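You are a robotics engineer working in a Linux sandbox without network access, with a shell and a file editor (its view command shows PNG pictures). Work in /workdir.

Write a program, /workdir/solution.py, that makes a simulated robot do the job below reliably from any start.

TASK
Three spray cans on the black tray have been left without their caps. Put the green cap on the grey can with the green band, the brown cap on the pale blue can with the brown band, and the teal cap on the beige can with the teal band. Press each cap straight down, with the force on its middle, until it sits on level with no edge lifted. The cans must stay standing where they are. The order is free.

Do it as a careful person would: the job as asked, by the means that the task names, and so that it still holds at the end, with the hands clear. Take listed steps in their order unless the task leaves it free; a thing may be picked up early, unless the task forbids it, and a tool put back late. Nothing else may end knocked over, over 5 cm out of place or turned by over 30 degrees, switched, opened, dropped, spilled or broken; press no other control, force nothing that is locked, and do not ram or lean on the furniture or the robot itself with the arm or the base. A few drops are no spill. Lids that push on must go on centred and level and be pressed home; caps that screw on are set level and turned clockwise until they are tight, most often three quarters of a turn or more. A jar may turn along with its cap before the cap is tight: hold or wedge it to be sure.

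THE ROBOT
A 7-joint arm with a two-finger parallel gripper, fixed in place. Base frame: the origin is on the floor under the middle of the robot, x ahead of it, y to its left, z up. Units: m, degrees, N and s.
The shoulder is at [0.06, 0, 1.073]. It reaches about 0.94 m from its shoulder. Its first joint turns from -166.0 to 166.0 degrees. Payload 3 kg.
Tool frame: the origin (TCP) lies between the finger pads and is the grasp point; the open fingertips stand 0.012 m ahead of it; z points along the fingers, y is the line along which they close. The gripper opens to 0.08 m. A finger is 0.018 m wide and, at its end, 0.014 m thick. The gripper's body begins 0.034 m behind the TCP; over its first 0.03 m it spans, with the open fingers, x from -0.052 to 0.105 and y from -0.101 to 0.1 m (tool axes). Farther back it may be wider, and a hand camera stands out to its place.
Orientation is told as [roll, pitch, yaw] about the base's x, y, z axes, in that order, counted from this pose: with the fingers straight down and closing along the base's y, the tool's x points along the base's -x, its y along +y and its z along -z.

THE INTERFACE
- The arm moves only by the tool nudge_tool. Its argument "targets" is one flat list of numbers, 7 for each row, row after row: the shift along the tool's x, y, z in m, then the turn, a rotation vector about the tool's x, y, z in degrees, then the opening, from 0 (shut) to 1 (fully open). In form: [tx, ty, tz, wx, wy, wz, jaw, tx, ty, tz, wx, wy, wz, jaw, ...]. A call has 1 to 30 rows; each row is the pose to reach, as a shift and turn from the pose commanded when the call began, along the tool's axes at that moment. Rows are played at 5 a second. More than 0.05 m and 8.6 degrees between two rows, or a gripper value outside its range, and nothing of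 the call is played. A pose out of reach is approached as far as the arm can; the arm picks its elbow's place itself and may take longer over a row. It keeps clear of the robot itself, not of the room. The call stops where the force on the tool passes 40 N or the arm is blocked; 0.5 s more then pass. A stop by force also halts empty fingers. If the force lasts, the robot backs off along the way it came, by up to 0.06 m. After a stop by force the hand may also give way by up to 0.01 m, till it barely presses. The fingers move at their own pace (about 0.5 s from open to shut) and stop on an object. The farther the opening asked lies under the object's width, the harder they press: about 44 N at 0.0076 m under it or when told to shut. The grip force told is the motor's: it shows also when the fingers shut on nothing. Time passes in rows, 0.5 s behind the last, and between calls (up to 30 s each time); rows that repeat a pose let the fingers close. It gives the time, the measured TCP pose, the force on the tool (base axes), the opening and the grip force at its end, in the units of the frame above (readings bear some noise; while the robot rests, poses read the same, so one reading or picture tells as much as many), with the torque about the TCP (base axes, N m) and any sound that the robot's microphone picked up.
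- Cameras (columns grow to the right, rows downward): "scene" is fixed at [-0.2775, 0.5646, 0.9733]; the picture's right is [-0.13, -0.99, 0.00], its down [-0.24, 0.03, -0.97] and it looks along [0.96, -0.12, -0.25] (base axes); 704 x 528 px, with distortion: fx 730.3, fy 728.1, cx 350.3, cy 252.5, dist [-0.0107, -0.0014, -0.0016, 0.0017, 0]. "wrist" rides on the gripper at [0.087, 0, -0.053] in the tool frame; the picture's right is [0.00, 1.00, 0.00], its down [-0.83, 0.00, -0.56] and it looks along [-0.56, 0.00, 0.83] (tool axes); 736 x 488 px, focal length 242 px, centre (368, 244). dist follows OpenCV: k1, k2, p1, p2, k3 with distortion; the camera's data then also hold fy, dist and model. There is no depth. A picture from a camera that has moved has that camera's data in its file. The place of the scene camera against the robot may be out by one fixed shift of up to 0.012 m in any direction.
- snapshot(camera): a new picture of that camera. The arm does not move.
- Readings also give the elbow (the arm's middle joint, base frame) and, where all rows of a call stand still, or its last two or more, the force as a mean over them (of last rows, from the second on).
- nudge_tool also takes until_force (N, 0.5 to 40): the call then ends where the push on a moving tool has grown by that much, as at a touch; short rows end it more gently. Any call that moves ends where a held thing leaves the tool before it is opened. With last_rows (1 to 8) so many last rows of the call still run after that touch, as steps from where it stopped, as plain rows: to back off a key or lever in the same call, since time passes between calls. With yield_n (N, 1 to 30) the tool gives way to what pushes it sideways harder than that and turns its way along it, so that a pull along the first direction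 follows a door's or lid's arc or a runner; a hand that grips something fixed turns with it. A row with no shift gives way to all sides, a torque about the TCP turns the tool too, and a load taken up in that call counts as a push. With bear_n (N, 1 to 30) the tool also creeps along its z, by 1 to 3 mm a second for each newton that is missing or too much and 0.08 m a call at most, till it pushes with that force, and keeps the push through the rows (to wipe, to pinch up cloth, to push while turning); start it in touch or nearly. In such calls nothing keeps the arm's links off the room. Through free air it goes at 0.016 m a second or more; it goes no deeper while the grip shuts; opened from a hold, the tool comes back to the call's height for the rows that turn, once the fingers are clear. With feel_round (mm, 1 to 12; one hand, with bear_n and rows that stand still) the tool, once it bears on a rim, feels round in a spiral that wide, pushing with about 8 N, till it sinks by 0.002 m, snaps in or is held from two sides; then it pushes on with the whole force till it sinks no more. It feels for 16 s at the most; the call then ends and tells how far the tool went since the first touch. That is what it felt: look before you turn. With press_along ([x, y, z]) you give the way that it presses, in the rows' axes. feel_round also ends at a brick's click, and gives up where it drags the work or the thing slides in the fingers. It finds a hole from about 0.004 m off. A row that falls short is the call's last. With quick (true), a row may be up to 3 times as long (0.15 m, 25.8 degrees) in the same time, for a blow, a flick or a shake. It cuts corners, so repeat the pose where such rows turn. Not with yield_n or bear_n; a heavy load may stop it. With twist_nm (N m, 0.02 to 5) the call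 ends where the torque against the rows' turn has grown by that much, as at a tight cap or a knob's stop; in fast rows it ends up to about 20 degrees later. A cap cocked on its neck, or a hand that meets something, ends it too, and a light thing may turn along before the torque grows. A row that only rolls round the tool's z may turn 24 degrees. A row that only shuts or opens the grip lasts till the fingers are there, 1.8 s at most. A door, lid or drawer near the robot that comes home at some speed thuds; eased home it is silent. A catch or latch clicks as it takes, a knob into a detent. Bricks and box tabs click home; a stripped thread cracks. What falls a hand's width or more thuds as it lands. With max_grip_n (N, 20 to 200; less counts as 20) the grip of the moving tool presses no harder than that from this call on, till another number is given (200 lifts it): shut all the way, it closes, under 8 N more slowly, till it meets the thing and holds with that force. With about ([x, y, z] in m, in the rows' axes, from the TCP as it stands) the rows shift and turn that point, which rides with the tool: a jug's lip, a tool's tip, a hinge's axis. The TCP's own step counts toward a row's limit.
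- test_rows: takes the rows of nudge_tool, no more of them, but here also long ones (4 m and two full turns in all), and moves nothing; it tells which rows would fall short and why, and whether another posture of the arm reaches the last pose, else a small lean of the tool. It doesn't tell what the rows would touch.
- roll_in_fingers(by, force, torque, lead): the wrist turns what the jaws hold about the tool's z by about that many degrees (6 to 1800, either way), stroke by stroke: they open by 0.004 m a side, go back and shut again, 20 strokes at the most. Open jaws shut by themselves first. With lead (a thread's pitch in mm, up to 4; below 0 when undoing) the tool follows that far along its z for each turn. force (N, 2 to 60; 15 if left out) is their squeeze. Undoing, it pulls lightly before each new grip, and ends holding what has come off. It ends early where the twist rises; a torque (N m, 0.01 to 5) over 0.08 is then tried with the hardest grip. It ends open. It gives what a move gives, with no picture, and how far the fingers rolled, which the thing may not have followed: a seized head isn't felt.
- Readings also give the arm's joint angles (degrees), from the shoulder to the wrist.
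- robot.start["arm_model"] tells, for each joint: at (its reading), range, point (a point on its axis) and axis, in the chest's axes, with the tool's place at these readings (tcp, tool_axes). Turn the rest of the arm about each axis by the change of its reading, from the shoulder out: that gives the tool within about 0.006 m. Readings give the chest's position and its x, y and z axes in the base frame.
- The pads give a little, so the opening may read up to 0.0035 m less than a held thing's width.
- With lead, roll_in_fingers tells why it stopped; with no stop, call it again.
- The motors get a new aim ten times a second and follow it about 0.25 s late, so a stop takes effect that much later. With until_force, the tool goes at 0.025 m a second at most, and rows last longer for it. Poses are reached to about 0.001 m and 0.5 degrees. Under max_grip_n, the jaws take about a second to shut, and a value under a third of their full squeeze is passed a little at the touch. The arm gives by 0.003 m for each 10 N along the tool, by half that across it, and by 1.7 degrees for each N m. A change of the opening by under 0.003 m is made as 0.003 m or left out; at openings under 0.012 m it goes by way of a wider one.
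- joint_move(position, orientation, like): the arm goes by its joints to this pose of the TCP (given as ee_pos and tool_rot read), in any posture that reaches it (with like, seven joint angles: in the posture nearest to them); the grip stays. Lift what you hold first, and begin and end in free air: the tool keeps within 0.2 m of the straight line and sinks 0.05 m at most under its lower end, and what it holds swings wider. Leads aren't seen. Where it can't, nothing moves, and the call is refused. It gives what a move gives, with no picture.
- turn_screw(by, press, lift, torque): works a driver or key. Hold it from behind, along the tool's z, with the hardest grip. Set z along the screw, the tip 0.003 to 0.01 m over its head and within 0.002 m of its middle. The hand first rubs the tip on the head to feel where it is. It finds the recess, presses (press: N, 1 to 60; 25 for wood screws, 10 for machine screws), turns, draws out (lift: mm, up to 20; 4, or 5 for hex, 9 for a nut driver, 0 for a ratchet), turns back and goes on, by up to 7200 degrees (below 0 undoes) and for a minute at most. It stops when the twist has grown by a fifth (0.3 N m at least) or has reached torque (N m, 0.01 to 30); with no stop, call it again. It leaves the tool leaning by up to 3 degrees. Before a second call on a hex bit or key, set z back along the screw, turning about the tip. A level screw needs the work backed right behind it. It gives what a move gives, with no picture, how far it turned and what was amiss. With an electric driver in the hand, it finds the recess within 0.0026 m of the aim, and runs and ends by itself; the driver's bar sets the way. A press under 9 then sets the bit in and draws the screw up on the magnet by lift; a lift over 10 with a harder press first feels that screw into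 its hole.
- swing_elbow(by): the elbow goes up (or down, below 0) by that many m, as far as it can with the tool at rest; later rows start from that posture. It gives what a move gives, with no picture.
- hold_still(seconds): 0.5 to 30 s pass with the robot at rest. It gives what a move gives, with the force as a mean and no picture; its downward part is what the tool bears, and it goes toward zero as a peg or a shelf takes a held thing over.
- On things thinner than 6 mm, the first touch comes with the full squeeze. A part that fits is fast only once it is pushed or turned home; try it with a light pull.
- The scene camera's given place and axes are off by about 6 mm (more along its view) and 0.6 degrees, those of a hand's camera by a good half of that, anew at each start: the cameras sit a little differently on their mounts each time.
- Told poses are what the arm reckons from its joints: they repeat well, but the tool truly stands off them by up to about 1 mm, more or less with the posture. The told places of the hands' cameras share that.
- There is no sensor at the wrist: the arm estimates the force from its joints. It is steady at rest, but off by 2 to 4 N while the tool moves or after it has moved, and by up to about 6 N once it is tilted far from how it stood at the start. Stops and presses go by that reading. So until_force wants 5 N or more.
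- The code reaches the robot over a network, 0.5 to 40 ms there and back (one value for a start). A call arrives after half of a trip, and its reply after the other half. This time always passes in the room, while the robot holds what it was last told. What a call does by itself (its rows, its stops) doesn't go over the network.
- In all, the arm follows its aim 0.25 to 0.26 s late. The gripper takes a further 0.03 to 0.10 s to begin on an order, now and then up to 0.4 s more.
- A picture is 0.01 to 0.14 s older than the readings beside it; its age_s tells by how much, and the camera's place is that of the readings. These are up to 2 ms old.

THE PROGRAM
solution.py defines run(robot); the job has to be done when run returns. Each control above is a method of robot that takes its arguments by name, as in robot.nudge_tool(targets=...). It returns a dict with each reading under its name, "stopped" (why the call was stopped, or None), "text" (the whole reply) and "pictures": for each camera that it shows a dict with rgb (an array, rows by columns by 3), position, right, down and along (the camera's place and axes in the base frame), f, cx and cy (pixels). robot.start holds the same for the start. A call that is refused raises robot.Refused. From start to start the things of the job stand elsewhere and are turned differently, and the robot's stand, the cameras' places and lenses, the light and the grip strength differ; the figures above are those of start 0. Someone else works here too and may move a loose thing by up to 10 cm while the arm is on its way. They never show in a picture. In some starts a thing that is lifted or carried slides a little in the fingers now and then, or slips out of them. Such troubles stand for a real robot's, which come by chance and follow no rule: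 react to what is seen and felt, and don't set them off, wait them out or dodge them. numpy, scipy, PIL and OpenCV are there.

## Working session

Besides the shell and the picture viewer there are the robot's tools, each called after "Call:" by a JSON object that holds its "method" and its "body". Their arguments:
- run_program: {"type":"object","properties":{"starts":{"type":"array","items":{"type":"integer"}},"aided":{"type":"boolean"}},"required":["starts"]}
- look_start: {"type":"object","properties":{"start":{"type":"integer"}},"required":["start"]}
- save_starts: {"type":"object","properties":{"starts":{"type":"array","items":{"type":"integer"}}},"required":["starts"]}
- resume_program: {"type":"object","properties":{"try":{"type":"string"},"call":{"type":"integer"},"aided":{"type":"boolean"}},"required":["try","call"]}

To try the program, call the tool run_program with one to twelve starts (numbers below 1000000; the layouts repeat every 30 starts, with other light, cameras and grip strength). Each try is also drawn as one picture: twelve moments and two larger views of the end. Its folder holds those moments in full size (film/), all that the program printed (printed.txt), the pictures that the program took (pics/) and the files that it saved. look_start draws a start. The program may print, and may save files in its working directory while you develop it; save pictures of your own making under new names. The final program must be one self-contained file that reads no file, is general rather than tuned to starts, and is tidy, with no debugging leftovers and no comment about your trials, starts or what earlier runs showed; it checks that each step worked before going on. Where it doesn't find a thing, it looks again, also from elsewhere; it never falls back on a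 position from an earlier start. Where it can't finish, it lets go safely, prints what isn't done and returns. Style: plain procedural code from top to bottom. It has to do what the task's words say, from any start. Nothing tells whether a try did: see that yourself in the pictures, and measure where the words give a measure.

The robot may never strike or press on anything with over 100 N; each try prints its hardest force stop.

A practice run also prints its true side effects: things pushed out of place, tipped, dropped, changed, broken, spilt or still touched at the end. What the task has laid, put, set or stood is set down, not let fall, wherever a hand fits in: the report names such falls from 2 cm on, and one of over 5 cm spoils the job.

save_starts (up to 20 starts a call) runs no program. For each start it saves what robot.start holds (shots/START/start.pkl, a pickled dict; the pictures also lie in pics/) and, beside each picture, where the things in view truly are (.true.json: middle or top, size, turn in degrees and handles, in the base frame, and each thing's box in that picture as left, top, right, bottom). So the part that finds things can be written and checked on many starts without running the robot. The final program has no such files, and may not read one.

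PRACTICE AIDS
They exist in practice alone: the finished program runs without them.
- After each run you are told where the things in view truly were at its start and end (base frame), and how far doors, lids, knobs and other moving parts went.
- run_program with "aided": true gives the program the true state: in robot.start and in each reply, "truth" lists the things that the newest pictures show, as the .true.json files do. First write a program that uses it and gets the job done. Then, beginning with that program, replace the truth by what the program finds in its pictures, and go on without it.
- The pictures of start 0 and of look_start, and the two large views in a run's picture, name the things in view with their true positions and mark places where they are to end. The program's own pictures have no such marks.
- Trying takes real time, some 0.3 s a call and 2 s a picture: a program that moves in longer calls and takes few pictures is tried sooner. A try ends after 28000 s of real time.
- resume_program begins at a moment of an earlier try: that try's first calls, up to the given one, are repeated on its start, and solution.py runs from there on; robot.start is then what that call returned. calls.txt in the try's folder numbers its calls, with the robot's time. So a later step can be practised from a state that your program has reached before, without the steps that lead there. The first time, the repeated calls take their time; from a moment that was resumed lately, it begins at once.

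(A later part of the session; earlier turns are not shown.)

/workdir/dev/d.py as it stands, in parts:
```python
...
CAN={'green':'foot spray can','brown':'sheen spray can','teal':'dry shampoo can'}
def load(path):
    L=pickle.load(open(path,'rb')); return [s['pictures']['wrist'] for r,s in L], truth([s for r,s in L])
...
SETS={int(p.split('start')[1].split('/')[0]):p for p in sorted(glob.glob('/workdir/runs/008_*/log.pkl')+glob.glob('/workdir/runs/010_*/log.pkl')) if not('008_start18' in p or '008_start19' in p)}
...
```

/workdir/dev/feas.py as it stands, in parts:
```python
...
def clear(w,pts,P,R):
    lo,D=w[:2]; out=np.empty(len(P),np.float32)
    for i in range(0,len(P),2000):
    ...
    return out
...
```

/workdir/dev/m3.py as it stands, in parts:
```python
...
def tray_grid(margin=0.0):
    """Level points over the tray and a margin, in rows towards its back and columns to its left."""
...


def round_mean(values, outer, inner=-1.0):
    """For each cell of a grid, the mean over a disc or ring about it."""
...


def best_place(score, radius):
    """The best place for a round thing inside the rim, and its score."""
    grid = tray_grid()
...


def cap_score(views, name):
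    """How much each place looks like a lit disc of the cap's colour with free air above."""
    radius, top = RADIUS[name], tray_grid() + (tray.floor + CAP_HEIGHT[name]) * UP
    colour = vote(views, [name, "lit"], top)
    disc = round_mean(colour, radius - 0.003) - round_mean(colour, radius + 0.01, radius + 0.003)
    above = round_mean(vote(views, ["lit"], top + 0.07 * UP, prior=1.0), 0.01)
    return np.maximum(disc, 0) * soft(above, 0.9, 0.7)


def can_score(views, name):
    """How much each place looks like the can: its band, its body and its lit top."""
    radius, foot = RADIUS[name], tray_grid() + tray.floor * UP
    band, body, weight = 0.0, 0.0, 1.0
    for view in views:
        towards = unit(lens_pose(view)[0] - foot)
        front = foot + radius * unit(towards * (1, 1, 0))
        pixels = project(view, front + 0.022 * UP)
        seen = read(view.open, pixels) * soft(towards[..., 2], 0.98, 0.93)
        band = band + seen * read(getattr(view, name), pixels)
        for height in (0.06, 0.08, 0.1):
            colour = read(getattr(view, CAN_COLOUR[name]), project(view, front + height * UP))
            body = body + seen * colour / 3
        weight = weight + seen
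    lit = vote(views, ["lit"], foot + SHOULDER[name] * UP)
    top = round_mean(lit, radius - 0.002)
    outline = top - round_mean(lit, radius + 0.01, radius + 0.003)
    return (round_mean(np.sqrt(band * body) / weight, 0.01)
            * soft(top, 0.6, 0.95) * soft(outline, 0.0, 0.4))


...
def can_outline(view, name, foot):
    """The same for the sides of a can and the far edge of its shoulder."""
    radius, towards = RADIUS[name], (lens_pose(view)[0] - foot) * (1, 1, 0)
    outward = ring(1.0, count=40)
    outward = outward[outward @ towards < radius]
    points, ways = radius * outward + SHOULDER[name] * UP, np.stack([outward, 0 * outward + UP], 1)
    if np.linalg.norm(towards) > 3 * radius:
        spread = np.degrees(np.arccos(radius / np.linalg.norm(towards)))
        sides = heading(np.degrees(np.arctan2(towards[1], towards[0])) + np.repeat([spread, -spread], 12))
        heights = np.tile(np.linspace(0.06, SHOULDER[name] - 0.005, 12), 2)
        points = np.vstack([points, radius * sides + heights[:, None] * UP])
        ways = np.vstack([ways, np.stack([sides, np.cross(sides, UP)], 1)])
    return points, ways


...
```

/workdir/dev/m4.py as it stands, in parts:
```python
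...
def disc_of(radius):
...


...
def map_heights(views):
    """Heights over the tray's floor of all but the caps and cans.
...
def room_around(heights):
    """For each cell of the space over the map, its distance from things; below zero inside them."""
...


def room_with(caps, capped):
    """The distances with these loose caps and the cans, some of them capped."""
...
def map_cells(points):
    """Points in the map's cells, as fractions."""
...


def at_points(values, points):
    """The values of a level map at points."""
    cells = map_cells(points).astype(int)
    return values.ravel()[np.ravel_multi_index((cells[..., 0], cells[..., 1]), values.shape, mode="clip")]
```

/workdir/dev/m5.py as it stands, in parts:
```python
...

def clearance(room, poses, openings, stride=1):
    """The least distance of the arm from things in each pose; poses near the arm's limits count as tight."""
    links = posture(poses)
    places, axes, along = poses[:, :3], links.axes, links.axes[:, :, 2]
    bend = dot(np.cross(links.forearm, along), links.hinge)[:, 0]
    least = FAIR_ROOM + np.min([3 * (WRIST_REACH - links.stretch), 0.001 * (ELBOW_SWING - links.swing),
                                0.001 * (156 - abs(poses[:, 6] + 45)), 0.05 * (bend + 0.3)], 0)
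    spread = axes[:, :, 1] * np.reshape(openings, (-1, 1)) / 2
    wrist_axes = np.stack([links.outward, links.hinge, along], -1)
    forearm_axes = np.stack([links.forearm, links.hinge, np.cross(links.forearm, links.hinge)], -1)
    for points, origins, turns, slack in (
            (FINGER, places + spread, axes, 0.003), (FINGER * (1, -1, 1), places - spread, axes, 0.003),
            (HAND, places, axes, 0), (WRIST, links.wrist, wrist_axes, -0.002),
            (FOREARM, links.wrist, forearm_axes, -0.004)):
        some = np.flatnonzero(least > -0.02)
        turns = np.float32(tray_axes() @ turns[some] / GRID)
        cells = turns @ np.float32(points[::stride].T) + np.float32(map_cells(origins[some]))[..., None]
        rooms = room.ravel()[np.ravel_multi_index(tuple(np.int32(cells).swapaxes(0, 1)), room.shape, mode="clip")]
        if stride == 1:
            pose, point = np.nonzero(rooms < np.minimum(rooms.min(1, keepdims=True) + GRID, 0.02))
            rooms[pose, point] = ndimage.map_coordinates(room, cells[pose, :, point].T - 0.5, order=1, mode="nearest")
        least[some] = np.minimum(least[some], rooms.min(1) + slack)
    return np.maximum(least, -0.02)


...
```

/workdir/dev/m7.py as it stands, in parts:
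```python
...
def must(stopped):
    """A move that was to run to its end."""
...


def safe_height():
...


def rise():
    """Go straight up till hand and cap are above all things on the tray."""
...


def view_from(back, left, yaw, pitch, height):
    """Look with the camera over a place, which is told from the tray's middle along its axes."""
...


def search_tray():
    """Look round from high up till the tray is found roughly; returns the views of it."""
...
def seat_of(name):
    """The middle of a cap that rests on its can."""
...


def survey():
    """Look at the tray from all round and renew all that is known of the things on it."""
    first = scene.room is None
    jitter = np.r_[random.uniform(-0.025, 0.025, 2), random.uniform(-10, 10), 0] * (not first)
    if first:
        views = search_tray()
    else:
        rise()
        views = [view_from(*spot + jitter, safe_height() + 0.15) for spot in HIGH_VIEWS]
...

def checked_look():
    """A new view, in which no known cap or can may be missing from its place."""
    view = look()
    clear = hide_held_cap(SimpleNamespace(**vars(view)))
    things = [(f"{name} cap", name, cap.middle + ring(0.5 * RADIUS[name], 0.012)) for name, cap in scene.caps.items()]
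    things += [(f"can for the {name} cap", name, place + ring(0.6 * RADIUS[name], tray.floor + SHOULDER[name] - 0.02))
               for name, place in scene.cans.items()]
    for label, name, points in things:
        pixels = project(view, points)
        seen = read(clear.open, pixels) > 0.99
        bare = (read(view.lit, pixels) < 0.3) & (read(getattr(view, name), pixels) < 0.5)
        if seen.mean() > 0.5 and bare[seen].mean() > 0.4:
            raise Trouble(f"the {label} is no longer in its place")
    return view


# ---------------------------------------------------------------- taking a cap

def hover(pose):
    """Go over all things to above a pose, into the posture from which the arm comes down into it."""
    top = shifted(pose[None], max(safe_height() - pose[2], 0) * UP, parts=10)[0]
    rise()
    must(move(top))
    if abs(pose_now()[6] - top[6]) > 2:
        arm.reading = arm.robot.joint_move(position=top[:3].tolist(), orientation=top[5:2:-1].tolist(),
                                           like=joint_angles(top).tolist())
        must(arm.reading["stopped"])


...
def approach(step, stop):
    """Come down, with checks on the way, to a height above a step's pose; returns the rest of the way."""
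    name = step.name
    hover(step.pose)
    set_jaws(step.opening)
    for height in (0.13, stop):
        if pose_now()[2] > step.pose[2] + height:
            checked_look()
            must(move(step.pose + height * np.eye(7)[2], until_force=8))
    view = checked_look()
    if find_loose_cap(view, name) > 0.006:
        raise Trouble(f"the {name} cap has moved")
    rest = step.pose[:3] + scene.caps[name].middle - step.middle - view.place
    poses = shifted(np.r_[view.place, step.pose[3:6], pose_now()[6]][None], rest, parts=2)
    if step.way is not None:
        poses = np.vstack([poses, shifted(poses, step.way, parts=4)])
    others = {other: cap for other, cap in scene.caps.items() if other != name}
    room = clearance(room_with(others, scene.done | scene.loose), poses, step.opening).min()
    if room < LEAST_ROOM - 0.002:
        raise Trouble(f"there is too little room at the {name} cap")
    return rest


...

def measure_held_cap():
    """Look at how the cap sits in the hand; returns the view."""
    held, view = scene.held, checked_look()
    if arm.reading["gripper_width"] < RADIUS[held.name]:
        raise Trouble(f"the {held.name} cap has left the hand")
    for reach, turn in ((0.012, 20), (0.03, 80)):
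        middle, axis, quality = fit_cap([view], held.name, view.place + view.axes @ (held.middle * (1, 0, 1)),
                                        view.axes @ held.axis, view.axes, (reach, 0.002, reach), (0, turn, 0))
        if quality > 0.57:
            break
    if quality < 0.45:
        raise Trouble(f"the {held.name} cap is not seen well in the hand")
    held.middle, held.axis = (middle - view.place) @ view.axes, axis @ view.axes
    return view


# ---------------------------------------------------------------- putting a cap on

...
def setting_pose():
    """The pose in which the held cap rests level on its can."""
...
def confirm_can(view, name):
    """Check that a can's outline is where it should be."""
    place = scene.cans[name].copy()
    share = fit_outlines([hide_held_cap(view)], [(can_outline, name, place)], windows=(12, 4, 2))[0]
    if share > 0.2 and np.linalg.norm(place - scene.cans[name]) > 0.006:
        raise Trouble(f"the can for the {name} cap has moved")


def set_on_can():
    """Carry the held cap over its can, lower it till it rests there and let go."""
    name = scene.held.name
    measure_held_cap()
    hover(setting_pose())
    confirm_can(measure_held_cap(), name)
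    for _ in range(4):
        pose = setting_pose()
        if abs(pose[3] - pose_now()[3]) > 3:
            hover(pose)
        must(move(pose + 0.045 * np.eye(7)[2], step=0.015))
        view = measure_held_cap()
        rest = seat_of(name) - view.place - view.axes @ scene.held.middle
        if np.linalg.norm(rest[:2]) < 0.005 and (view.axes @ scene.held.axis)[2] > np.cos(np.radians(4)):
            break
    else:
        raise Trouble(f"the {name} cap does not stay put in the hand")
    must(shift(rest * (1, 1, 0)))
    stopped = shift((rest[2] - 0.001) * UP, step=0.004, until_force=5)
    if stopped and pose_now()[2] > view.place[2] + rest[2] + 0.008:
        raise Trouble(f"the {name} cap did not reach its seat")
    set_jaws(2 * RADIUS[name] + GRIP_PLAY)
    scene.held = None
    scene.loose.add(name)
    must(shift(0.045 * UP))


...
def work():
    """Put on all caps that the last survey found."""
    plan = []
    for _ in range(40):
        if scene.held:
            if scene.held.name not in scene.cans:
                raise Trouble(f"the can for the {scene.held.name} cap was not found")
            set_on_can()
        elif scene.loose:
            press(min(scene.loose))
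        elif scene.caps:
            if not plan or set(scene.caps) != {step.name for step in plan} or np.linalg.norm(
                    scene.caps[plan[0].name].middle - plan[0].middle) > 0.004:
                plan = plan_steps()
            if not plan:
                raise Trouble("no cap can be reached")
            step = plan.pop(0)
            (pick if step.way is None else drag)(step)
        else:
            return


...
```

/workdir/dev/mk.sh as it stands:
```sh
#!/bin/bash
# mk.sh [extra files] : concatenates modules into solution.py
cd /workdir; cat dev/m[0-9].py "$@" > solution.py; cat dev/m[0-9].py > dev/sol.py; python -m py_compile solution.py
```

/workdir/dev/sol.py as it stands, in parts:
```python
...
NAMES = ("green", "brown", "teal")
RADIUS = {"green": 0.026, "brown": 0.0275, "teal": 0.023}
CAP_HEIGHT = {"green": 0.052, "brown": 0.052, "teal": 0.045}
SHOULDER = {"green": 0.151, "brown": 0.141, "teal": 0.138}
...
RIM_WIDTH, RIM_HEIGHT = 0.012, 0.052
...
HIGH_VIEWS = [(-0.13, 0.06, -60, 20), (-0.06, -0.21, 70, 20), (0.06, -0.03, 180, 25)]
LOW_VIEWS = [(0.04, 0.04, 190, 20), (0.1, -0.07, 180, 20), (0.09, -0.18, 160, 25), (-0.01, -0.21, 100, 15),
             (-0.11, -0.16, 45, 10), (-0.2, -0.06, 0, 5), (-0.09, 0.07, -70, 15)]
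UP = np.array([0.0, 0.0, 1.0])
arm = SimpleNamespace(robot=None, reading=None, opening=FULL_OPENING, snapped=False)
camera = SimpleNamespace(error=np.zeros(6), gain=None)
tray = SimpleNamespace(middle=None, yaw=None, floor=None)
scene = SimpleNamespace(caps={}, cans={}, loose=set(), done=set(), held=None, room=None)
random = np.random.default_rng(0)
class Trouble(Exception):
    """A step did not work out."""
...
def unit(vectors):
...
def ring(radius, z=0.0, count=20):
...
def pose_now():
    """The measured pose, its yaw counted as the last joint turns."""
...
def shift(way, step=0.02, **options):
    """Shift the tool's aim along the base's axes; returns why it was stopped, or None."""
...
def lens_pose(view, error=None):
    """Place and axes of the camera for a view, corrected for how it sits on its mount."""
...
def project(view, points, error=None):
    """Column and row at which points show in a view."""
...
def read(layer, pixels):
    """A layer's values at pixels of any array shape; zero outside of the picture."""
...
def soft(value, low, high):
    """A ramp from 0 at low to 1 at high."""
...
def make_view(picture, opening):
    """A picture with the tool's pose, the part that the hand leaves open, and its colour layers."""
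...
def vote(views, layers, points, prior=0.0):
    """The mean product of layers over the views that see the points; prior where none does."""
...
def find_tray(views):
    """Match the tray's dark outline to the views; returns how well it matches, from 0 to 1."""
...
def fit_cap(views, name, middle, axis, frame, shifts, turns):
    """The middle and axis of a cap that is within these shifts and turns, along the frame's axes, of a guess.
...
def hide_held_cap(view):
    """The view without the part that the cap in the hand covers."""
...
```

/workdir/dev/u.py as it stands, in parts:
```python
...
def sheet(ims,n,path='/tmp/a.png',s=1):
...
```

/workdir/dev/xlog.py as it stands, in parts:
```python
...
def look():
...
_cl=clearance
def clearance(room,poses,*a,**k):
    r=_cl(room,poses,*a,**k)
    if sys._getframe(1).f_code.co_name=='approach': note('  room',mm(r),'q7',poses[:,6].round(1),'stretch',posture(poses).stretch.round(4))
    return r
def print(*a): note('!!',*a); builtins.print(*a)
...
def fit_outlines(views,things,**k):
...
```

View /tmp/a.png

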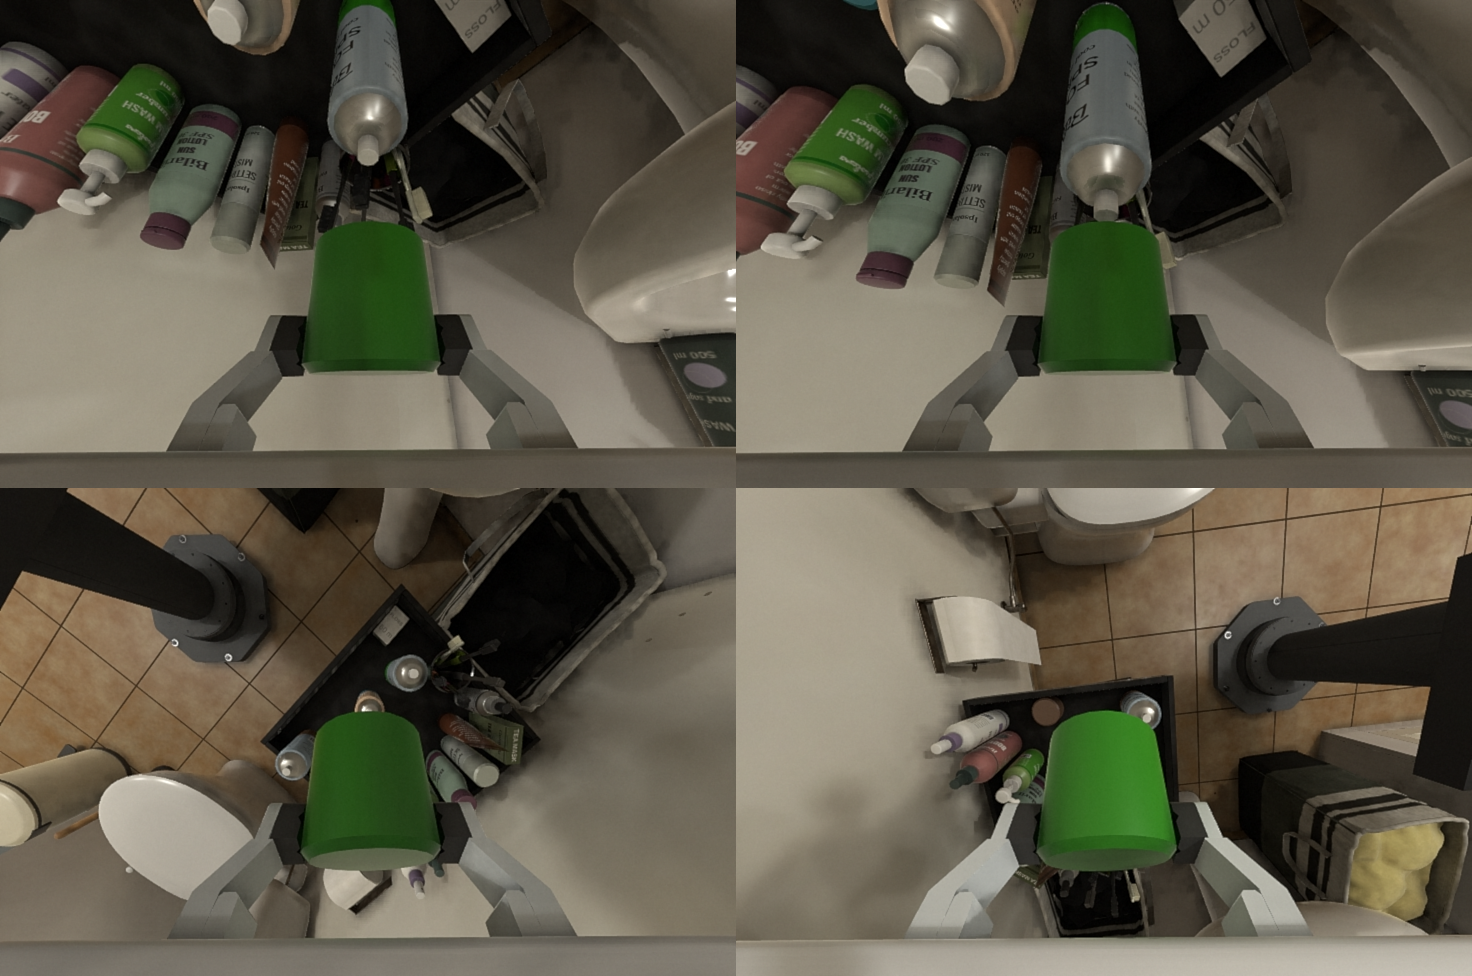

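```bash
cd /workdir; cat > /tmp/q.py <<'E'
import sys; sys.path.insert(0,'dev')
from u import *
L=pickle.load(open('runs/014_start38/log.pkl','rb'))
for i in (3,6,8,16,17,18,20,25,28,30):
    for t in L[i][1]['truth']:
        if 'toothb' in t['name'] or 'mug' in t['name'] or 'tumbler' in t['name']: print(i,{k:v for k,v in t.items() if k not in('box',)})
    print()
import cv2
ims=[]
for i in (6,7,8,9,10,11):
    ims.append(L[i][1]['pictures']['wrist']['rgb'])
sheet(ims,2)
E
python /tmp/q.py | cut -c1-330 | head -30
```

```text
16 {'name': 'toothbrush', 'centre': [0.714, 0.314, 0.664], 'size': [0.011, 0.016, 0.186], 'yaw': -33.0, 'tilt': 9, 'foot_top_z': [0.571, 0.758]}
16 {'name': 'toothbrush', 'centre': [0.701, 0.345, 0.664], 'size': [0.011, 0.016, 0.186], 'yaw': -105.0, 'tilt': 9, 'foot_top_z': [0.571, 0.758]}
16 {'name': 'toothbrush', 'centre': [0.746, 0.316, 0.664], 'size': [0.011, 0.016, 0.186], 'yaw': 40.0, 'tilt': 9, 'foot_top_z': [0.571, 0.757]}
16 {'name': 'toothbrush', 'centre': [0.726, 0.366, 0.664], 'size': [0.011, 0.016, 0.186], 'yaw': -176.0, 'tilt': 9, 'foot_top_z': [0.571, 0.757]}
16 {'name': 'toothbrush', 'centre': [0.754, 0.348, 0.664], 'size': [0.011, 0.016, 0.186], 'yaw': 112.0, 'tilt': 9, 'foot_top_z': [0.571, 0.757]}
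16 {'name': 'toothbrush mug', 'centre': [0.728, 0.338, 0.622], 'size': [0.072, 0.07, 0.112], 'yaw': 0.0, 'tilt': 0, 'foot_top_z': [0.566, 0.678]}

17 {'name': 'toothbrush', 'centre': [0.714, 0.314, 0.664], 'size': [0.011, 0.016, 0.186], 'yaw': -33.0, 'tilt': 9, 'foot_top_z': [0.571, 0.758]}
17 {'name': 'toothbrush', 'centre': [0.701, 0.345, 0.664], 'size': [0.011, 0.016, 0.186], 'yaw': -105.0, 'tilt': 9, 'foot_top_z': [0.571, 0.758]}
17 {'name': 'toothbrush', 'centre': [0.746, 0.316, 0.664], 'size': [0.011, 0.016, 0.186], 'yaw': 40.0, 'tilt': 9, 'foot_top_z': [0.571, 0.757]}
17 {'name': 'toothbrush', 'centre': [0.726, 0.366, 0.664], 'size': [0.011, 0.016, 0.186], 'yaw': -176.0, 'tilt': 9, 'foot_top_z': [0.571, 0.757]}
17 {'name': 'toothbrush', 'centre': [0.754, 0.348, 0.664], 'size': [0.011, 0.016, 0.186], 'yaw': 112.0, 'tilt': 9, 'foot_top_z': [0.571, 0.757]}
17 {'name': 'toothbrush mug', 'centre': [0.728, 0.338, 0.622], 'size': [0.072, 0.07, 0.112], 'yaw': 0.0, 'tilt': 0, 'foot_top_z': [0.566, 0.678]}

18 {'name': 'toothbrush', 'centre': [0.716, 0.313, 0.664], 'size': [0.011, 0.016, 0.186], 'yaw': -33.0, 'tilt': 9, 'foot_top_z': [0.571, 0.758]}
18 {'name': 'toothbrush', 'centre': [0.746, 0.316, 0.664], 'size': [0.011, 0.016, 0.186], 'yaw': 40.0, 'tilt': 9, 'foot_top_z': [0.571, 0.757]}
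18 {'name': 'toothbrush', 'centre': [0.701, 0.345, 0.664], 'size': [0.011, 0.016, 0.186], 'yaw': -105.0, 'tilt': 9, 'foot_top_z': [0.571, 0.758]}
18 {'name': 'toothbrush', 'centre': [0.754, 0.348, 0.664], 'size': [0.011, 0.016, 0.186], 'yaw': 112.0, 'tilt': 9, 'foot_top_z': [0.571, 0.757]}

20 {'name': 'toothbrush', 'centre': [0.746, 0.316, 0.664], 'size': [0.011, 0.016, 0.186], 'yaw': 40.0, 'tilt': 9, 'foot_top_z': [0.571, 0.757]}
20 {'name': 'toothbrush', 'centre': [0.716, 0.313, 0.664], 'size': [0.011, 0.016, 0.186], 'yaw': -33.0, 'tilt': 9, 'foot_top_z': [0.571, 0.758]}

25 {'name': 'toothbrush', 'centre': [0.716, 0.313, 0.664], 'size': [0.011, 0.016, 0.186], 'yaw': -33.0, 'tilt': 9, 'foot_top_z': [0.571, 0.758]}

28 {'name': 'toothbrush', 'centre': [0.716, 0.313, 0.664], 'size': [0.011, 0.016, 0.186], 'yaw': -33.0, 'tilt': 9, 'foot_top_z': [0.571, 0.758]}
28 {'name': 'toothbrush', 'centre': [0.746, 0.316, 0.664], 'size': [0.011, 0.016, 0.186], 'yaw': 40.0, 'tilt': 9, 'foot_top_z': [0.571, 0.757]}
28 {'name': 'toothbrush', 'centre': [0.701, 0.345, 0.664], 'size': [0.011, 0.016, 0.186], 'yaw': -105.0, 'tilt': 9, 'foot_top_z': [0.571, 0.758]}
```

View /tmp/a.png

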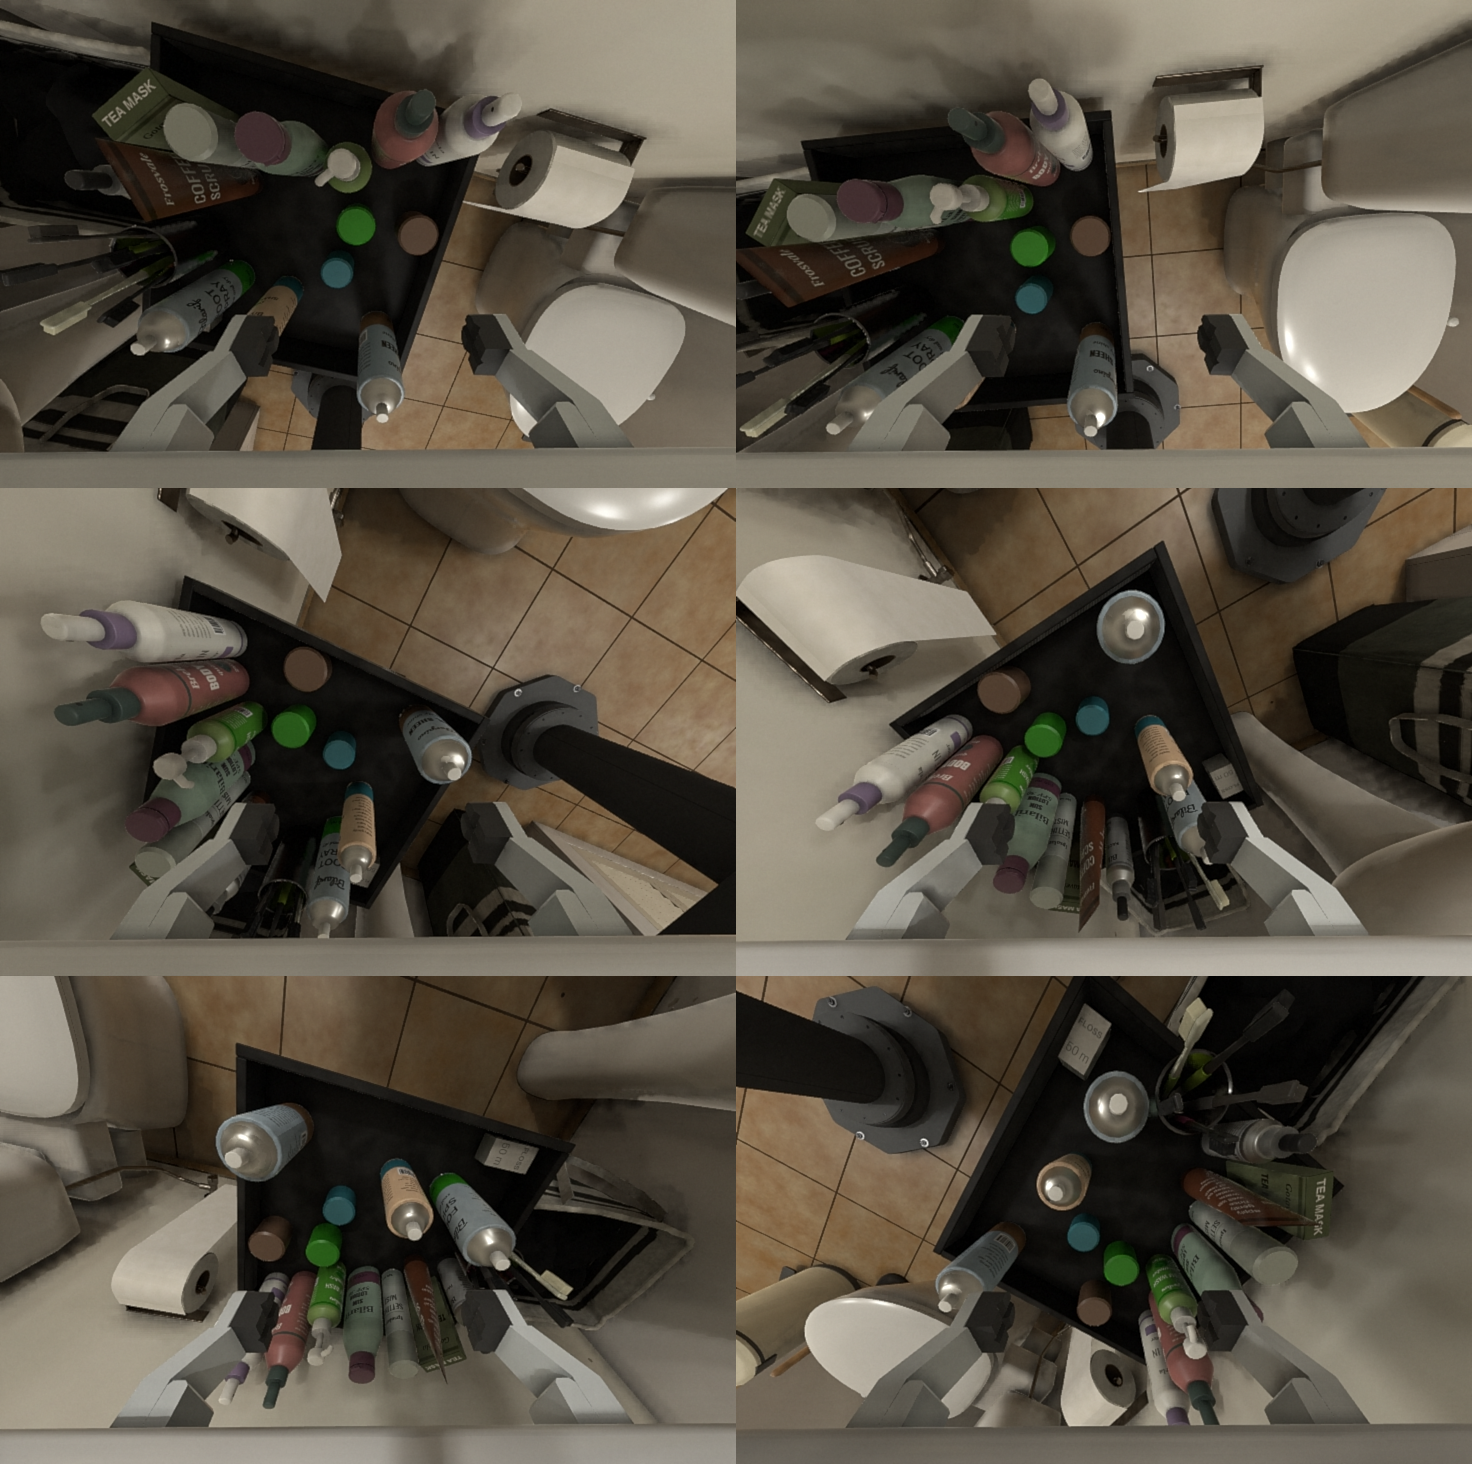

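```bash
cd /workdir; cat dev/d.py dev/u.py; grep -n 'look\|survey\|back_off' runs/014_start38/trace.txt | cut -c1-40 | tr '\n' ' '; echo; grep -n 'look\|survey\|back_off' runs/014_start32/trace.txt | cut -c1-40 | tr '\n' ' '
```

```text
import sys,glob; sys.path.insert(0,'/workdir/dev')
from u import *
np.set_printoptions(precision=3,suppress=True,linewidth=170)
lay=pickle.load(open('/workdir/dev/lay.pkl','rb'))
CAN={'green':'foot spray can','brown':'sheen spray can','teal':'dry shampoo can'}
def load(path):
    L=pickle.load(open(path,'rb')); return [s['pictures']['wrist'] for r,s in L], truth([s for r,s in L])
import sol as S
SETS={int(p.split('start')[1].split('/')[0]):p for p in sorted(glob.glob('/workdir/runs/008_*/log.pkl')+glob.glob('/workdir/runs/010_*/log.pkl')) if not('008_start18' in p or '008_start19' in p)}
def views(k):
    P,T=load(SETS[k]); S.camera.gain=None; S.camera.error=np.zeros(6)
    return [S.make_view(p,.08) for p in P],T
def true_tray(k):
    a,t,_=lay[k%30]; t=t+(0,.008*(a==0),0); return a,t,t+S.heading(a)*.0365+S.heading(a+90)*.0595
import numpy as np, cv2, pickle, json
from scipy.spatial.transform import Rotation as Rot
R0=np.diag([-1.,1,-1])
def toolR(r): return Rot.from_euler('xyz',r['tool_rot'],degrees=True).as_matrix()@R0
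def proj(p,X):
    X=np.asarray(X,float); d=X-np.asarray(p['position'])
    x=d@np.asarray(p['right']); y=d@np.asarray(p['down']); z=d@np.asarray(p['along'])
    x=x/z;y=y/z
    if 'dist' in p:
        k1,k2,p1,p2,k3=p['dist']; r2=x*x+y*y; s=1+k1*r2+k2*r2*r2+k3*r2**3
        x,y=x*s+2*p1*x*y+p2*(r2+2*x*x), y*s+p1*(r2+2*y*y)+2*p2*x*y
    return np.stack([p['f']*x+p['cx'],p.get('fy',p['f'])*y+p['cy']],-1)
def start(s): return pickle.load(open(f'/workdir/shots/{s}/start.pkl','rb'))
def truth(log):
    T={}
    for r in log:
        for t in r.get('truth',[]): T.setdefault(t['name'],t)
    return T
def sheet(ims,n,path='/tmp/a.png',s=1):
    ims=[cv2.resize(i,None,fx=s,fy=s,interpolation=cv2.INTER_AREA if s<1 else cv2.INTER_CUBIC) for i in ims]
    ims+=[ims[0]*0]*(-len(ims)%n)
    cv2.imwrite(path,np.vstack([np.hstack(ims[i:i+n]) for i in range(0,len(ims),n)])[:,:,::-1])
3:  look 0 5:  look 1 8:  look 2 10:  look 3 12:  look 4 15:  look 5 17:  look 6 19:  look 7 21:  look 8 23:  look 9 25:  look 10 27:  look 11 36:  survey floor 0.5683 cam [-0.1,-1.6, 41:  look 12 43:  look 13 45:  look 14 52:  look 15 55:  look 16 59:  look 17 64:back_off  67:  look 18 69:  look 19 71:  look 20 73:  look 21 75:  look 22 77:  look 23 79:  look 24 81:  look 25 83:  look 26 85:  look 27 91:  survey floor 0.5683 cam [-0.1,-1.6, 93:  look 28 96:  look 29 100:  look 30 108:  look 31 124:  look 32 131:  look 33 133:  look 34 135:  look 35 139:back_off  143:  look 36 145:  look 37 147:  look 38 149:  look 39 151:  look 40 153:  look 41 155:  look 42 157:  look 43 159:  look 44 161:  look 45 168:  survey floor 0.5683 cam [-0.1,-1.6 173:  look 46 175:  look 47 177:  look 48 184:  look 49 187:  look 50 191:  look 51 199:  look 52 218:  look 53 225:  look 54 227:  look 55 229:  look 56 236:  look 57 239: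  look 58 243:  look 59 253:  look 60 269:  look 61 271:back_off  
3:  look 0 5:  look 1 8:  look 2 10:  look 3 12:  look 4 15:  look 5 17:  look 6 19:  look 7 21:  look 8 23:  look 9 25:  look 10 27:  look 11 36:  survey floor 0.5661 cam [0.6,-2.2,- 42:  look 12 44:  look 13 46:  look 14 53:  look 15 56:  look 16 60:  look 17 68:  look 18 87:  look 19 93:  look 20 95:  look 21 97:  look 22 104:  look 23 107:  look 24 111:  look 25 119:  look 26 135:  look 27 141:  look 28 143:  look 29 145:  look 30 149:back_off  153:  look 31 155:  look 32 157:  look 33 159:  look 34 161:  look 35 163:  look 36 165:  look 37 167:  look 38 169:  look 39 171:  look 40 177:  survey floor 0.5661 cam [0.6,-2.2, 182:  look 41 184:  look 42 186:  look 43 193:  look 44 196:  look 45 200:  look 46 210:  look 47 226:  look 48 228:back_off  
```

```bash
cd /workdir; cp -r dev dev_old2; python - <<'E'
import re
def sub(f,a,b,n=1):
    s=open(f).read(); assert a in s,(f,a); open(f,'w').write(s.replace(a,b,n))
# 1 limits
sub('dev/m5.py','''def clearance(room, poses, openings, stride=1):
    """The least distance of the arm from things in each pose; poses near the arm's limits count as tight."""''','''def clearance(room, poses, openings, stride=1, limits=True):
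    """The least distance of the arm from things in each pose; with limits, poses near them count as tight."""''')
sub('dev/m5.py','''0.05 * (bend + 0.3)], 0)
''','''0.05 * (bend + 0.3)], 0)
    least = np.where(limits, least, 1)
''')
sub('dev/m5.py','''        rooms = room.ravel()[np.ravel_multi_index(tuple(np.int32(cells).swapaxes(0, 1)), room.shape, mode="clip")]
''','''        rooms = in_cells(room, cells.swapaxes(0, 1))
''')
sub('dev/m4.py','''def at_points(values, points):
    """The values of a level map at points."""
    cells = map_cells(points).astype(int)
    return values.ravel()[np.ravel_multi_index((cells[..., 0], cells[..., 1]), values.shape, mode="clip")]
''','''def in_cells(values, cells):
    return values.ravel()[np.ravel_multi_index(tuple(np.int32(cells[:values.ndim])), values.shape, mode="clip")]


def at_points(values, points):
    """The values of a level or spatial map at points."""
    return in_cells(values, np.moveaxis(map_cells(points), -1, 0))
''')
sub('dev/m7.py','poses, step.opening).min()','poses, step.opening, limits=False).min()')
sub('dev/m7.py','top[6]) > 2:','top[6]) > 1:')
# capped cans
sub('dev/m3.py','''def cap_score(views, name):
    """How much each place looks like a lit disc of the cap's colour with free air above."""
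    radius, top = RADIUS[name], tray_grid() + (tray.floor + CAP_HEIGHT[name]) * UP
    colour = vote(views, [name, "lit"], top)
    disc = round_mean(colour, radius - 0.003) - round_mean(colour, radius + 0.01, radius + 0.003)
    above = round_mean(vote(views, ["lit"], top + 0.07 * UP, prior=1.0), 0.01)
    return np.maximum(disc, 0) * soft(above, 0.9, 0.7)


def can_score(views, name):
    """How much each place looks like the can: its band, its body and its lit top."""
''','''def disc_score(views, layers, radius, height):
    """For each place, how much of a disc at a height shows the layers, and how much less around it."""
    shown = vote(views, layers, tray_grid() + (tray.floor + height) * UP, prior=0.5)
    inner = round_mean(shown, radius - 0.003)
    return inner, np.maximum(inner - round_mean(shown, radius + 0.01, radius + 0.003), 0)


def cap_score(views, name):
    """How much each place looks like a lit disc of the cap's colour with free air above."""
    above, _ = disc_score(views, ["lit"], 0.013, CAP_HEIGHT[name] + 0.07)
    return disc_score(views, [name, "lit"], RADIUS[name], CAP_HEIGHT[name])[1] * soft(above, 0.88, 0.7)


def can_score(views, name):
    """How much each place looks like the can: its band, its body and its top, bare or capped."""
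''')
sub('dev/m3.py','''    lit = vote(views, ["lit"], foot + SHOULDER[name] * UP)
    top = round_mean(lit, radius - 0.002)
    outline = top - round_mean(lit, radius + 0.01, radius + 0.003)
    return (round_mean(np.sqrt(band * body) / weight, 0.01)
            * soft(top, 0.6, 0.95) * soft(outline, 0.0, 0.4))
''','''    top, outline = disc_score(views, ["lit"], radius, SHOULDER[name])
    _, cap = disc_score(views, [name, "lit"], radius, SHOULDER[name] + CAP_HEIGHT[name])
    return round_mean(np.sqrt(band * body) / weight, 0.01) * np.maximum(
        soft(top, 0.6, 0.95) * soft(outline, 0.0, 0.4), soft(cap, 0.1, 0.5))
''')
sub('dev/m3.py','''    """The same for the sides of a can and the far edge of its shoulder."""
''','''    """The same for the sides of a can and the far edge of its shoulder, or of its cap's top."""
''')
sub('dev/m3.py','''    points, ways = radius * outward + SHOULDER[name] * UP, np.stack([outward, 0 * outward + UP], 1)
''','''    top = SHOULDER[name] + (name in scene.done | scene.loose) * CAP_HEIGHT[name]
    points, ways = radius * outward + top * UP, np.stack([outward, 0 * outward + UP], 1)
''')
s=open('dev/m7.py').read()
a=s.index('def survey():'); b=s.index('# ---------------------------------------------------------------- taking a cap')
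s=s[:a]+'''def take_stock(views):
    """Renew, from views all round, all that is known of the things on the tray."""
    first, rim = scene.room is None, (rim_outline, None, tray.middle)
    if first:
        fit_outlines(views, [rim], calibrate=True, windows=(14, 8, 4))
    scene.caps, scene.cans, scene.loose, things = {}, {}, set(), [rim]
    for name in NAMES:
        place, score = best_place(can_score(views, name), RADIUS[name])
        if score < 0.25:
            continue
        scene.cans[name] = place
        things.append((can_outline, name, place))
        if name in scene.done or (scene.held and scene.held.name == name):
            continue
        place, score = best_place(cap_score(views, name), RADIUS[name])
        if vote(views, [name, "lit"], seat_of(name) + ring(0.01, CAP_HEIGHT[name] / 3)).mean() > 0.7:
            scene.loose.add(name)
        elif score > 0.5:
            scene.caps[name] = SimpleNamespace(middle=place, axis=UP)
            things.append((cap_outline, name, place))
    if not scene.cans:
        raise Trouble("no can was found")
    fit_outlines(views, things, calibrate=first, windows=(6, 3, 2))
    for name, cap in scene.caps.items():
        cap.middle[2] = tray.floor + CAP_HEIGHT[name] / 2
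    scene.room = room_around(map_heights(views))


def survey():
    """Look at the tray from all round, each time from slightly other places."""
    if scene.room is None:
        jitter, views = np.zeros(4), search_tray()
    else:
        rise()
        jitter = random.uniform(-1, 1, 4) * (0.025, 0.025, 10, 0)
        views = [view_from(*spot + jitter, safe_height() + 0.15) for spot in HIGH_VIEWS]
    take_stock(views + [view_from(*spot + jitter, safe_height()) for spot in LOW_VIEWS])


def measure_held_cap(view):
    """Find how the cap sits in the hand."""
    held = scene.held
    if arm.reading["gripper_width"] < RADIUS[held.name]:
        raise Trouble(f"the {held.name} cap has left the hand")
    for reach, turn in ((0.012, 20), (0.03, 80)):
        middle, axis, quality = fit_cap([view], held.name, view.place + view.axes @ (held.middle * (1, 0, 1)),
                                        view.axes @ held.axis, view.axes, (reach, 0.002, reach), (0, turn, 0))
        if quality > 0.57:
            break
    if quality < 0.45:
        raise Trouble(f"the {held.name} cap is not seen well in the hand")
    held.middle, held.axis = (middle - view.place) @ view.axes, axis @ view.axes


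def check_places(view):
    """No known cap or can may be missing from a view, and nothing may stand where the floor was free."""
    things = [(f"{name} cap", name, cap.middle + ring(0.5 * RADIUS[name], 0.012)) for name, cap in scene.caps.items()]
    things += [(f"can for the {name} cap", name, place + ring(0.6 * RADIUS[name], tray.floor + SHOULDER[name] - 0.02))
               for name, place in scene.cans.items()]
    for label, name, points in things:
        pixels = project(view, points)
        seen = read(view.open, pixels) > 0.99
        bare = (read(view.lit, pixels) < 0.3) & (read(getattr(view, name), pixels) < 0.5)
        if seen.mean() > 0.5 and bare[seen].mean() > 0.4:
            raise Trouble(f"the {label} is no longer in its place")

    floor = tray_grid(-RIM_WIDTH) + tray.floor * UP
    rays = np.linspace(floor, lens_pose(view)[0], 50)
    free = at_points(room_with(scene.caps, scene.done | scene.loose), rays).min(0) > 0.008
    lit = view.lit * view.open * np.prod([1 - getattr(view, name) for name in scene.loose], 0, np.float32)
    if ndimage.binary_opening(free & (read(lit, project(view, floor)) > 0.9), disc_of(0.009)).any():
        raise Trouble("something has been moved on the tray")


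def checked_look():
    """A new view, which has to agree with what is known."""
    view = look()
    if scene.held:
        measure_held_cap(view)
    check_places(hide_held_cap(view))
    return view


'''+s[b:]
a=s.index('def measure_held_cap():'); b=s.index('# ---------------------------------------------------------------- putting a cap on')
s=s[:a]+s[b:]
s=s.replace('''    measure_held_cap()
    hover(setting_pose())
    confirm_can(measure_held_cap(), name)''','''    checked_look()
    hover(setting_pose())
    confirm_can(checked_look(), name)''').replace('view = measure_held_cap()','view = checked_look()').replace('fit_outlines([hide_held_cap(view)]','fit_outlines([view]')
s=s.replace('''    must(shift(rest * (1, 1, 0)))
    stopped = shift((rest[2] - 0.001) * UP, step=0.004, until_force=5)
    if stopped and pose_now()[2] > view.place[2] + rest[2] + 0.008:
        raise Trouble(f"the {name} cap did not reach its seat")
''','''    # The cap passes the things next to the can on the side that has the most room.
    asides = np.vstack([ring(0.007), np.zeros(3)])
    rooms = at_points(scene.room, seat_of(name) + asides) - RADIUS[name]
    aside = asides[np.argmax(np.minimum(rooms, 0.015) - 0.1 * np.linalg.norm(asides, axis=1))]
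    must(shift(rest * (1, 1, 0) + aside))
    must(shift((rest[2] + 0.018) * UP, step=0.004, until_force=5))
    must(shift(-aside, step=0.004))
    shift(-0.019 * UP, step=0.004, until_force=5)
    if pose_now()[2] > view.place[2] + rest[2] + 0.008:
        raise Trouble(f"the {name} cap did not reach its seat")
''')
s=s.replace('''    plan = []
    for _ in range(40):''','''    plan, half_blind = [], bool(scene.held)
    for _ in range(40):''').replace('''        elif scene.caps:
            if not plan''','''        elif scene.caps and not half_blind:
            if not plan''')
open('dev/m7.py','w').write(s)
sub('dev/xlog.py',"def clearance(room,poses,*a,**k):","def clearance(room,poses,*a,**k):")
E
dev/mk.sh dev/xlog.py
cat > dev/rp.py <<'E'
# replay helpers on logged pictures
from d import *
from types import SimpleNamespace as NS
class Run:
    def __init__(s,name):
        s.L=pickle.load(open(f'/workdir/runs/{name}/log.pkl','rb')); s.name=name
        S.camera.gain=None; S.camera.error=np.zeros(6); S.scene.room=None; S.scene.held=None; S.scene.done=set(); S.scene.loose=set()
    def view(s,i):
        S.arm.reading=s.L[i][0]
        return S.make_view(s.L[i][1]['pictures']['wrist'],s.L[i][0]['gripper_width'])
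    def first(s,n=12):
        V=[s.view(i) for i in range(n)]; S.find_tray(V[:n-7]); S.take_stock(V); return V
    def tru(s,i,name):
        for j in sorted(range(len(s.L)),key=lambda j:abs(j-i)):
            for t in s.L[j][1].get('truth',[]):
                if t['name']==name: return t
    def hold(s,i,name):
        v=s.view(i); t=s.tru(i,CAN[name]+' cap'); S.scene.held=NS(name=name,middle=(t['centre']-v.place)@v.axes,axis=S.UP@v.axes*(1,0,1)); 
        S.scene.held.axis=S.unit(S.scene.held.axis); S.measure_held_cap(v)
_bp=S.best_place; SC=[]
def bp(*a):
    r=_bp(*a); SC.append(round(float(r[1]),2)); return r
S.best_place=bp
def show(r,i):
    print('  scores',SC[:],'caps',list(S.scene.caps),'loose',S.scene.loose,'can err',{n:((p-r.tru(i,CAN[n])['centre'])[:2]*1000).round(1).tolist() for n,p in S.scene.cans.items()}); SC.clear()
E
cat > dev/t20.py <<'E'
from rp import *
r=Run('014_start32'); r.first(); show(r,0)
S.scene.done={'green','teal'}; S.take_stock([r.view(i) for i in range(31,41)]); show(r,31)
r=Run('014_start38'); r.first(); show(r,0)
r.hold(17,'green'); S.take_stock([S.hide_held_cap(r.view(i)) for i in range(18,28)]); show(r,18)
S.scene.held=None; S.scene.done={'green'}; S.take_stock([r.view(i) for i in range(36,46)]); show(r,36)
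for k,p in SETS.items():
    r=Run(p.split('/')[-2]); print(k,len(r.L)); 
    V=[r.view(i) for i in range(len(r.L))]; S.find_tray(V[:5]); S.take_stock(V); show(r,0)
    for i,v in enumerate(V):
        try: S.check_places(v)
        except S.Trouble as e: print('    ',i,e)
E
cd dev; time python t20.py
```

```text
  scores [0.6, 0.81, 0.74, 0.9, 0.71, 0.89] caps ['green', 'brown', 'teal'] loose set() can err {'green': [-0.7, -0.9], 'brown': [-0.2, -0.1], 'teal': [-0.2, -0.9]}
  scores [0.56, 0.63, 0.91, 0.66] caps ['brown'] loose set() can err {'green': [-0.2, -0.5], 'brown': [-0.3, 0.2], 'teal': [-0.0, -0.7]}
  scores [0.62, 0.79, 0.79, 0.88, 0.71, 0.88] caps ['green', 'brown', 'teal'] loose set() can err {'green': [-0.1, -0.1], 'brown': [0.9, 0.4], 'teal': [0.7, 0.2]}
  scores [0.68, 0.5, 0.85, 0.31, 0.31] caps ['brown'] loose set() can err {'green': [0.0, 0.1], 'brown': [0.6, 0.0], 'teal': [0.6, 0.4]}
  scores [0.52, 0.76, 0.9, 0.72, 0.9] caps ['brown', 'teal'] loose set() can err {'green': [0.7, 0.1], 'brown': [0.8, -0.0], 'teal': [0.8, 0.5]}
0 12Traceback (most recent call last):
  File "/workdir/dev/t20.py", line 9, in <module>
    V=[r.view(i) for i in range(len(r.L))]; S.find_tray(V[:5]); S.take_stock(V); show(r,0)
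                                                                ~~~~~~~~~~~~^^^
  File "/workdir/dev/sol.py", line 1022, in take_stock
    raise Trouble("no can was found")
sol.Trouble: no can was found

real	0m15.906s
user	0m16.941s
sys	0m0.896s
```

```bash
cd /workdir/dev; cat t1.py; python - <<'E'
from rp import *
for k,p in SETS.items():
    r=Run(p.split('/')[-2]); print(k,len(r.L), list(r.L[0][0].keys())[:30] if k==0 else '', [l[0].get('gripper_width') for l in r.L][:3])
E
```

```text
from d import *
import time
def second(score,place,rad):
    g=S.tray_grid(); far=np.linalg.norm(g-place,axis=-1)>.035
    return S.best_place(score*far,rad)[1]
def truths(T):
    return {n:np.array(T[c+' cap']['centre'])*[1,1,0] for n,c in CAN.items()},{n:np.array(T[c]['centre'])*[1,1,0] for n,c in CAN.items()}
def survey(k,verbose=True):
    V,T=views(k); tc,tn=truths(T); t0=time.time()
    S.find_tray(V[:5] if k>30 else V[3:9]); f0=S.tray.floor
    S.fit_outlines(V,[(S.rim_outline,None,S.tray.middle)],True,(14,8,4)); f1=S.tray.floor
    caps,cans,txt={},{},''
    for n in S.NAMES:
        for fn,dst,tr in((S.cap_score,caps,tc),(S.can_score,cans,tn)):
            sc=fn(V,n); dst[n],s=S.best_place(sc,S.RADIUS[n]); txt+=' %.2f/%.2f(%d)'%(s,second(sc,tr[n],S.RADIUS[n]),np.linalg.norm(dst[n]-tr[n])*1000)
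    th=[(S.rim_outline,None,S.tray.middle)]+[(S.cap_outline,n,caps[n]) for n in S.NAMES]+[(S.can_outline,n,cans[n]) for n in S.NAMES]
    sh=S.fit_outlines(V,th,True,(6,3,2))
    if verbose:
        print(k,'floor %.3f %.3f %.4f'%(f0,f1,S.tray.floor),txt,'%.0fs'%(time.time()-t0))
        print('   err',np.round([np.linalg.norm(a[n]-b[n])*1000 for a,b in((caps,tc),(cans,tn)) for n in S.NAMES],1),'share',sh.round(2),'cam',(S.camera.error*1000).round(1),'tray',((S.tray.middle-true_tray(k)[2])[:2]*1000).round(),round(S.tray.yaw,1))
    return V,T,caps,cans
if __name__=='__main__':
    for k in map(int,sys.argv[1:]) if sys.argv[1:] else SETS: survey(k)
0 12 ['stopped', 'text', 'time_s', 'ee_pos', 'tool_rot', 'force', 'torque', 'gripper_width', 'grasp_force', 'joint angles', 'elbow', "joints allow a turn about the tool's z of", 'chest position', 'chest axes', 'truth', 'pictures'] [0.08, 0.08, 0.08]
13 12  [0.08, 0.08, 0.08]
14 12  [0.0801, 0.0801, 0.0801]
2 12  [0.0799, 0.0799, 0.0799]
23 12  [0.08, 0.08, 0.08]
26 12  [0.08, 0.08, 0.08]
5 12  [0.08, 0.08, 0.08]
8 12  [0.08, 0.08, 0.08]
31 12  [0.08, 0.08, 0.08]
48 12  [0.08, 0.08, 0.08]
50 12  [0.08, 0.08, 0.08]
53 12  [0.08, 0.08, 0.08]
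59 12  [0.0799, 0.0799, 0.0799]
```

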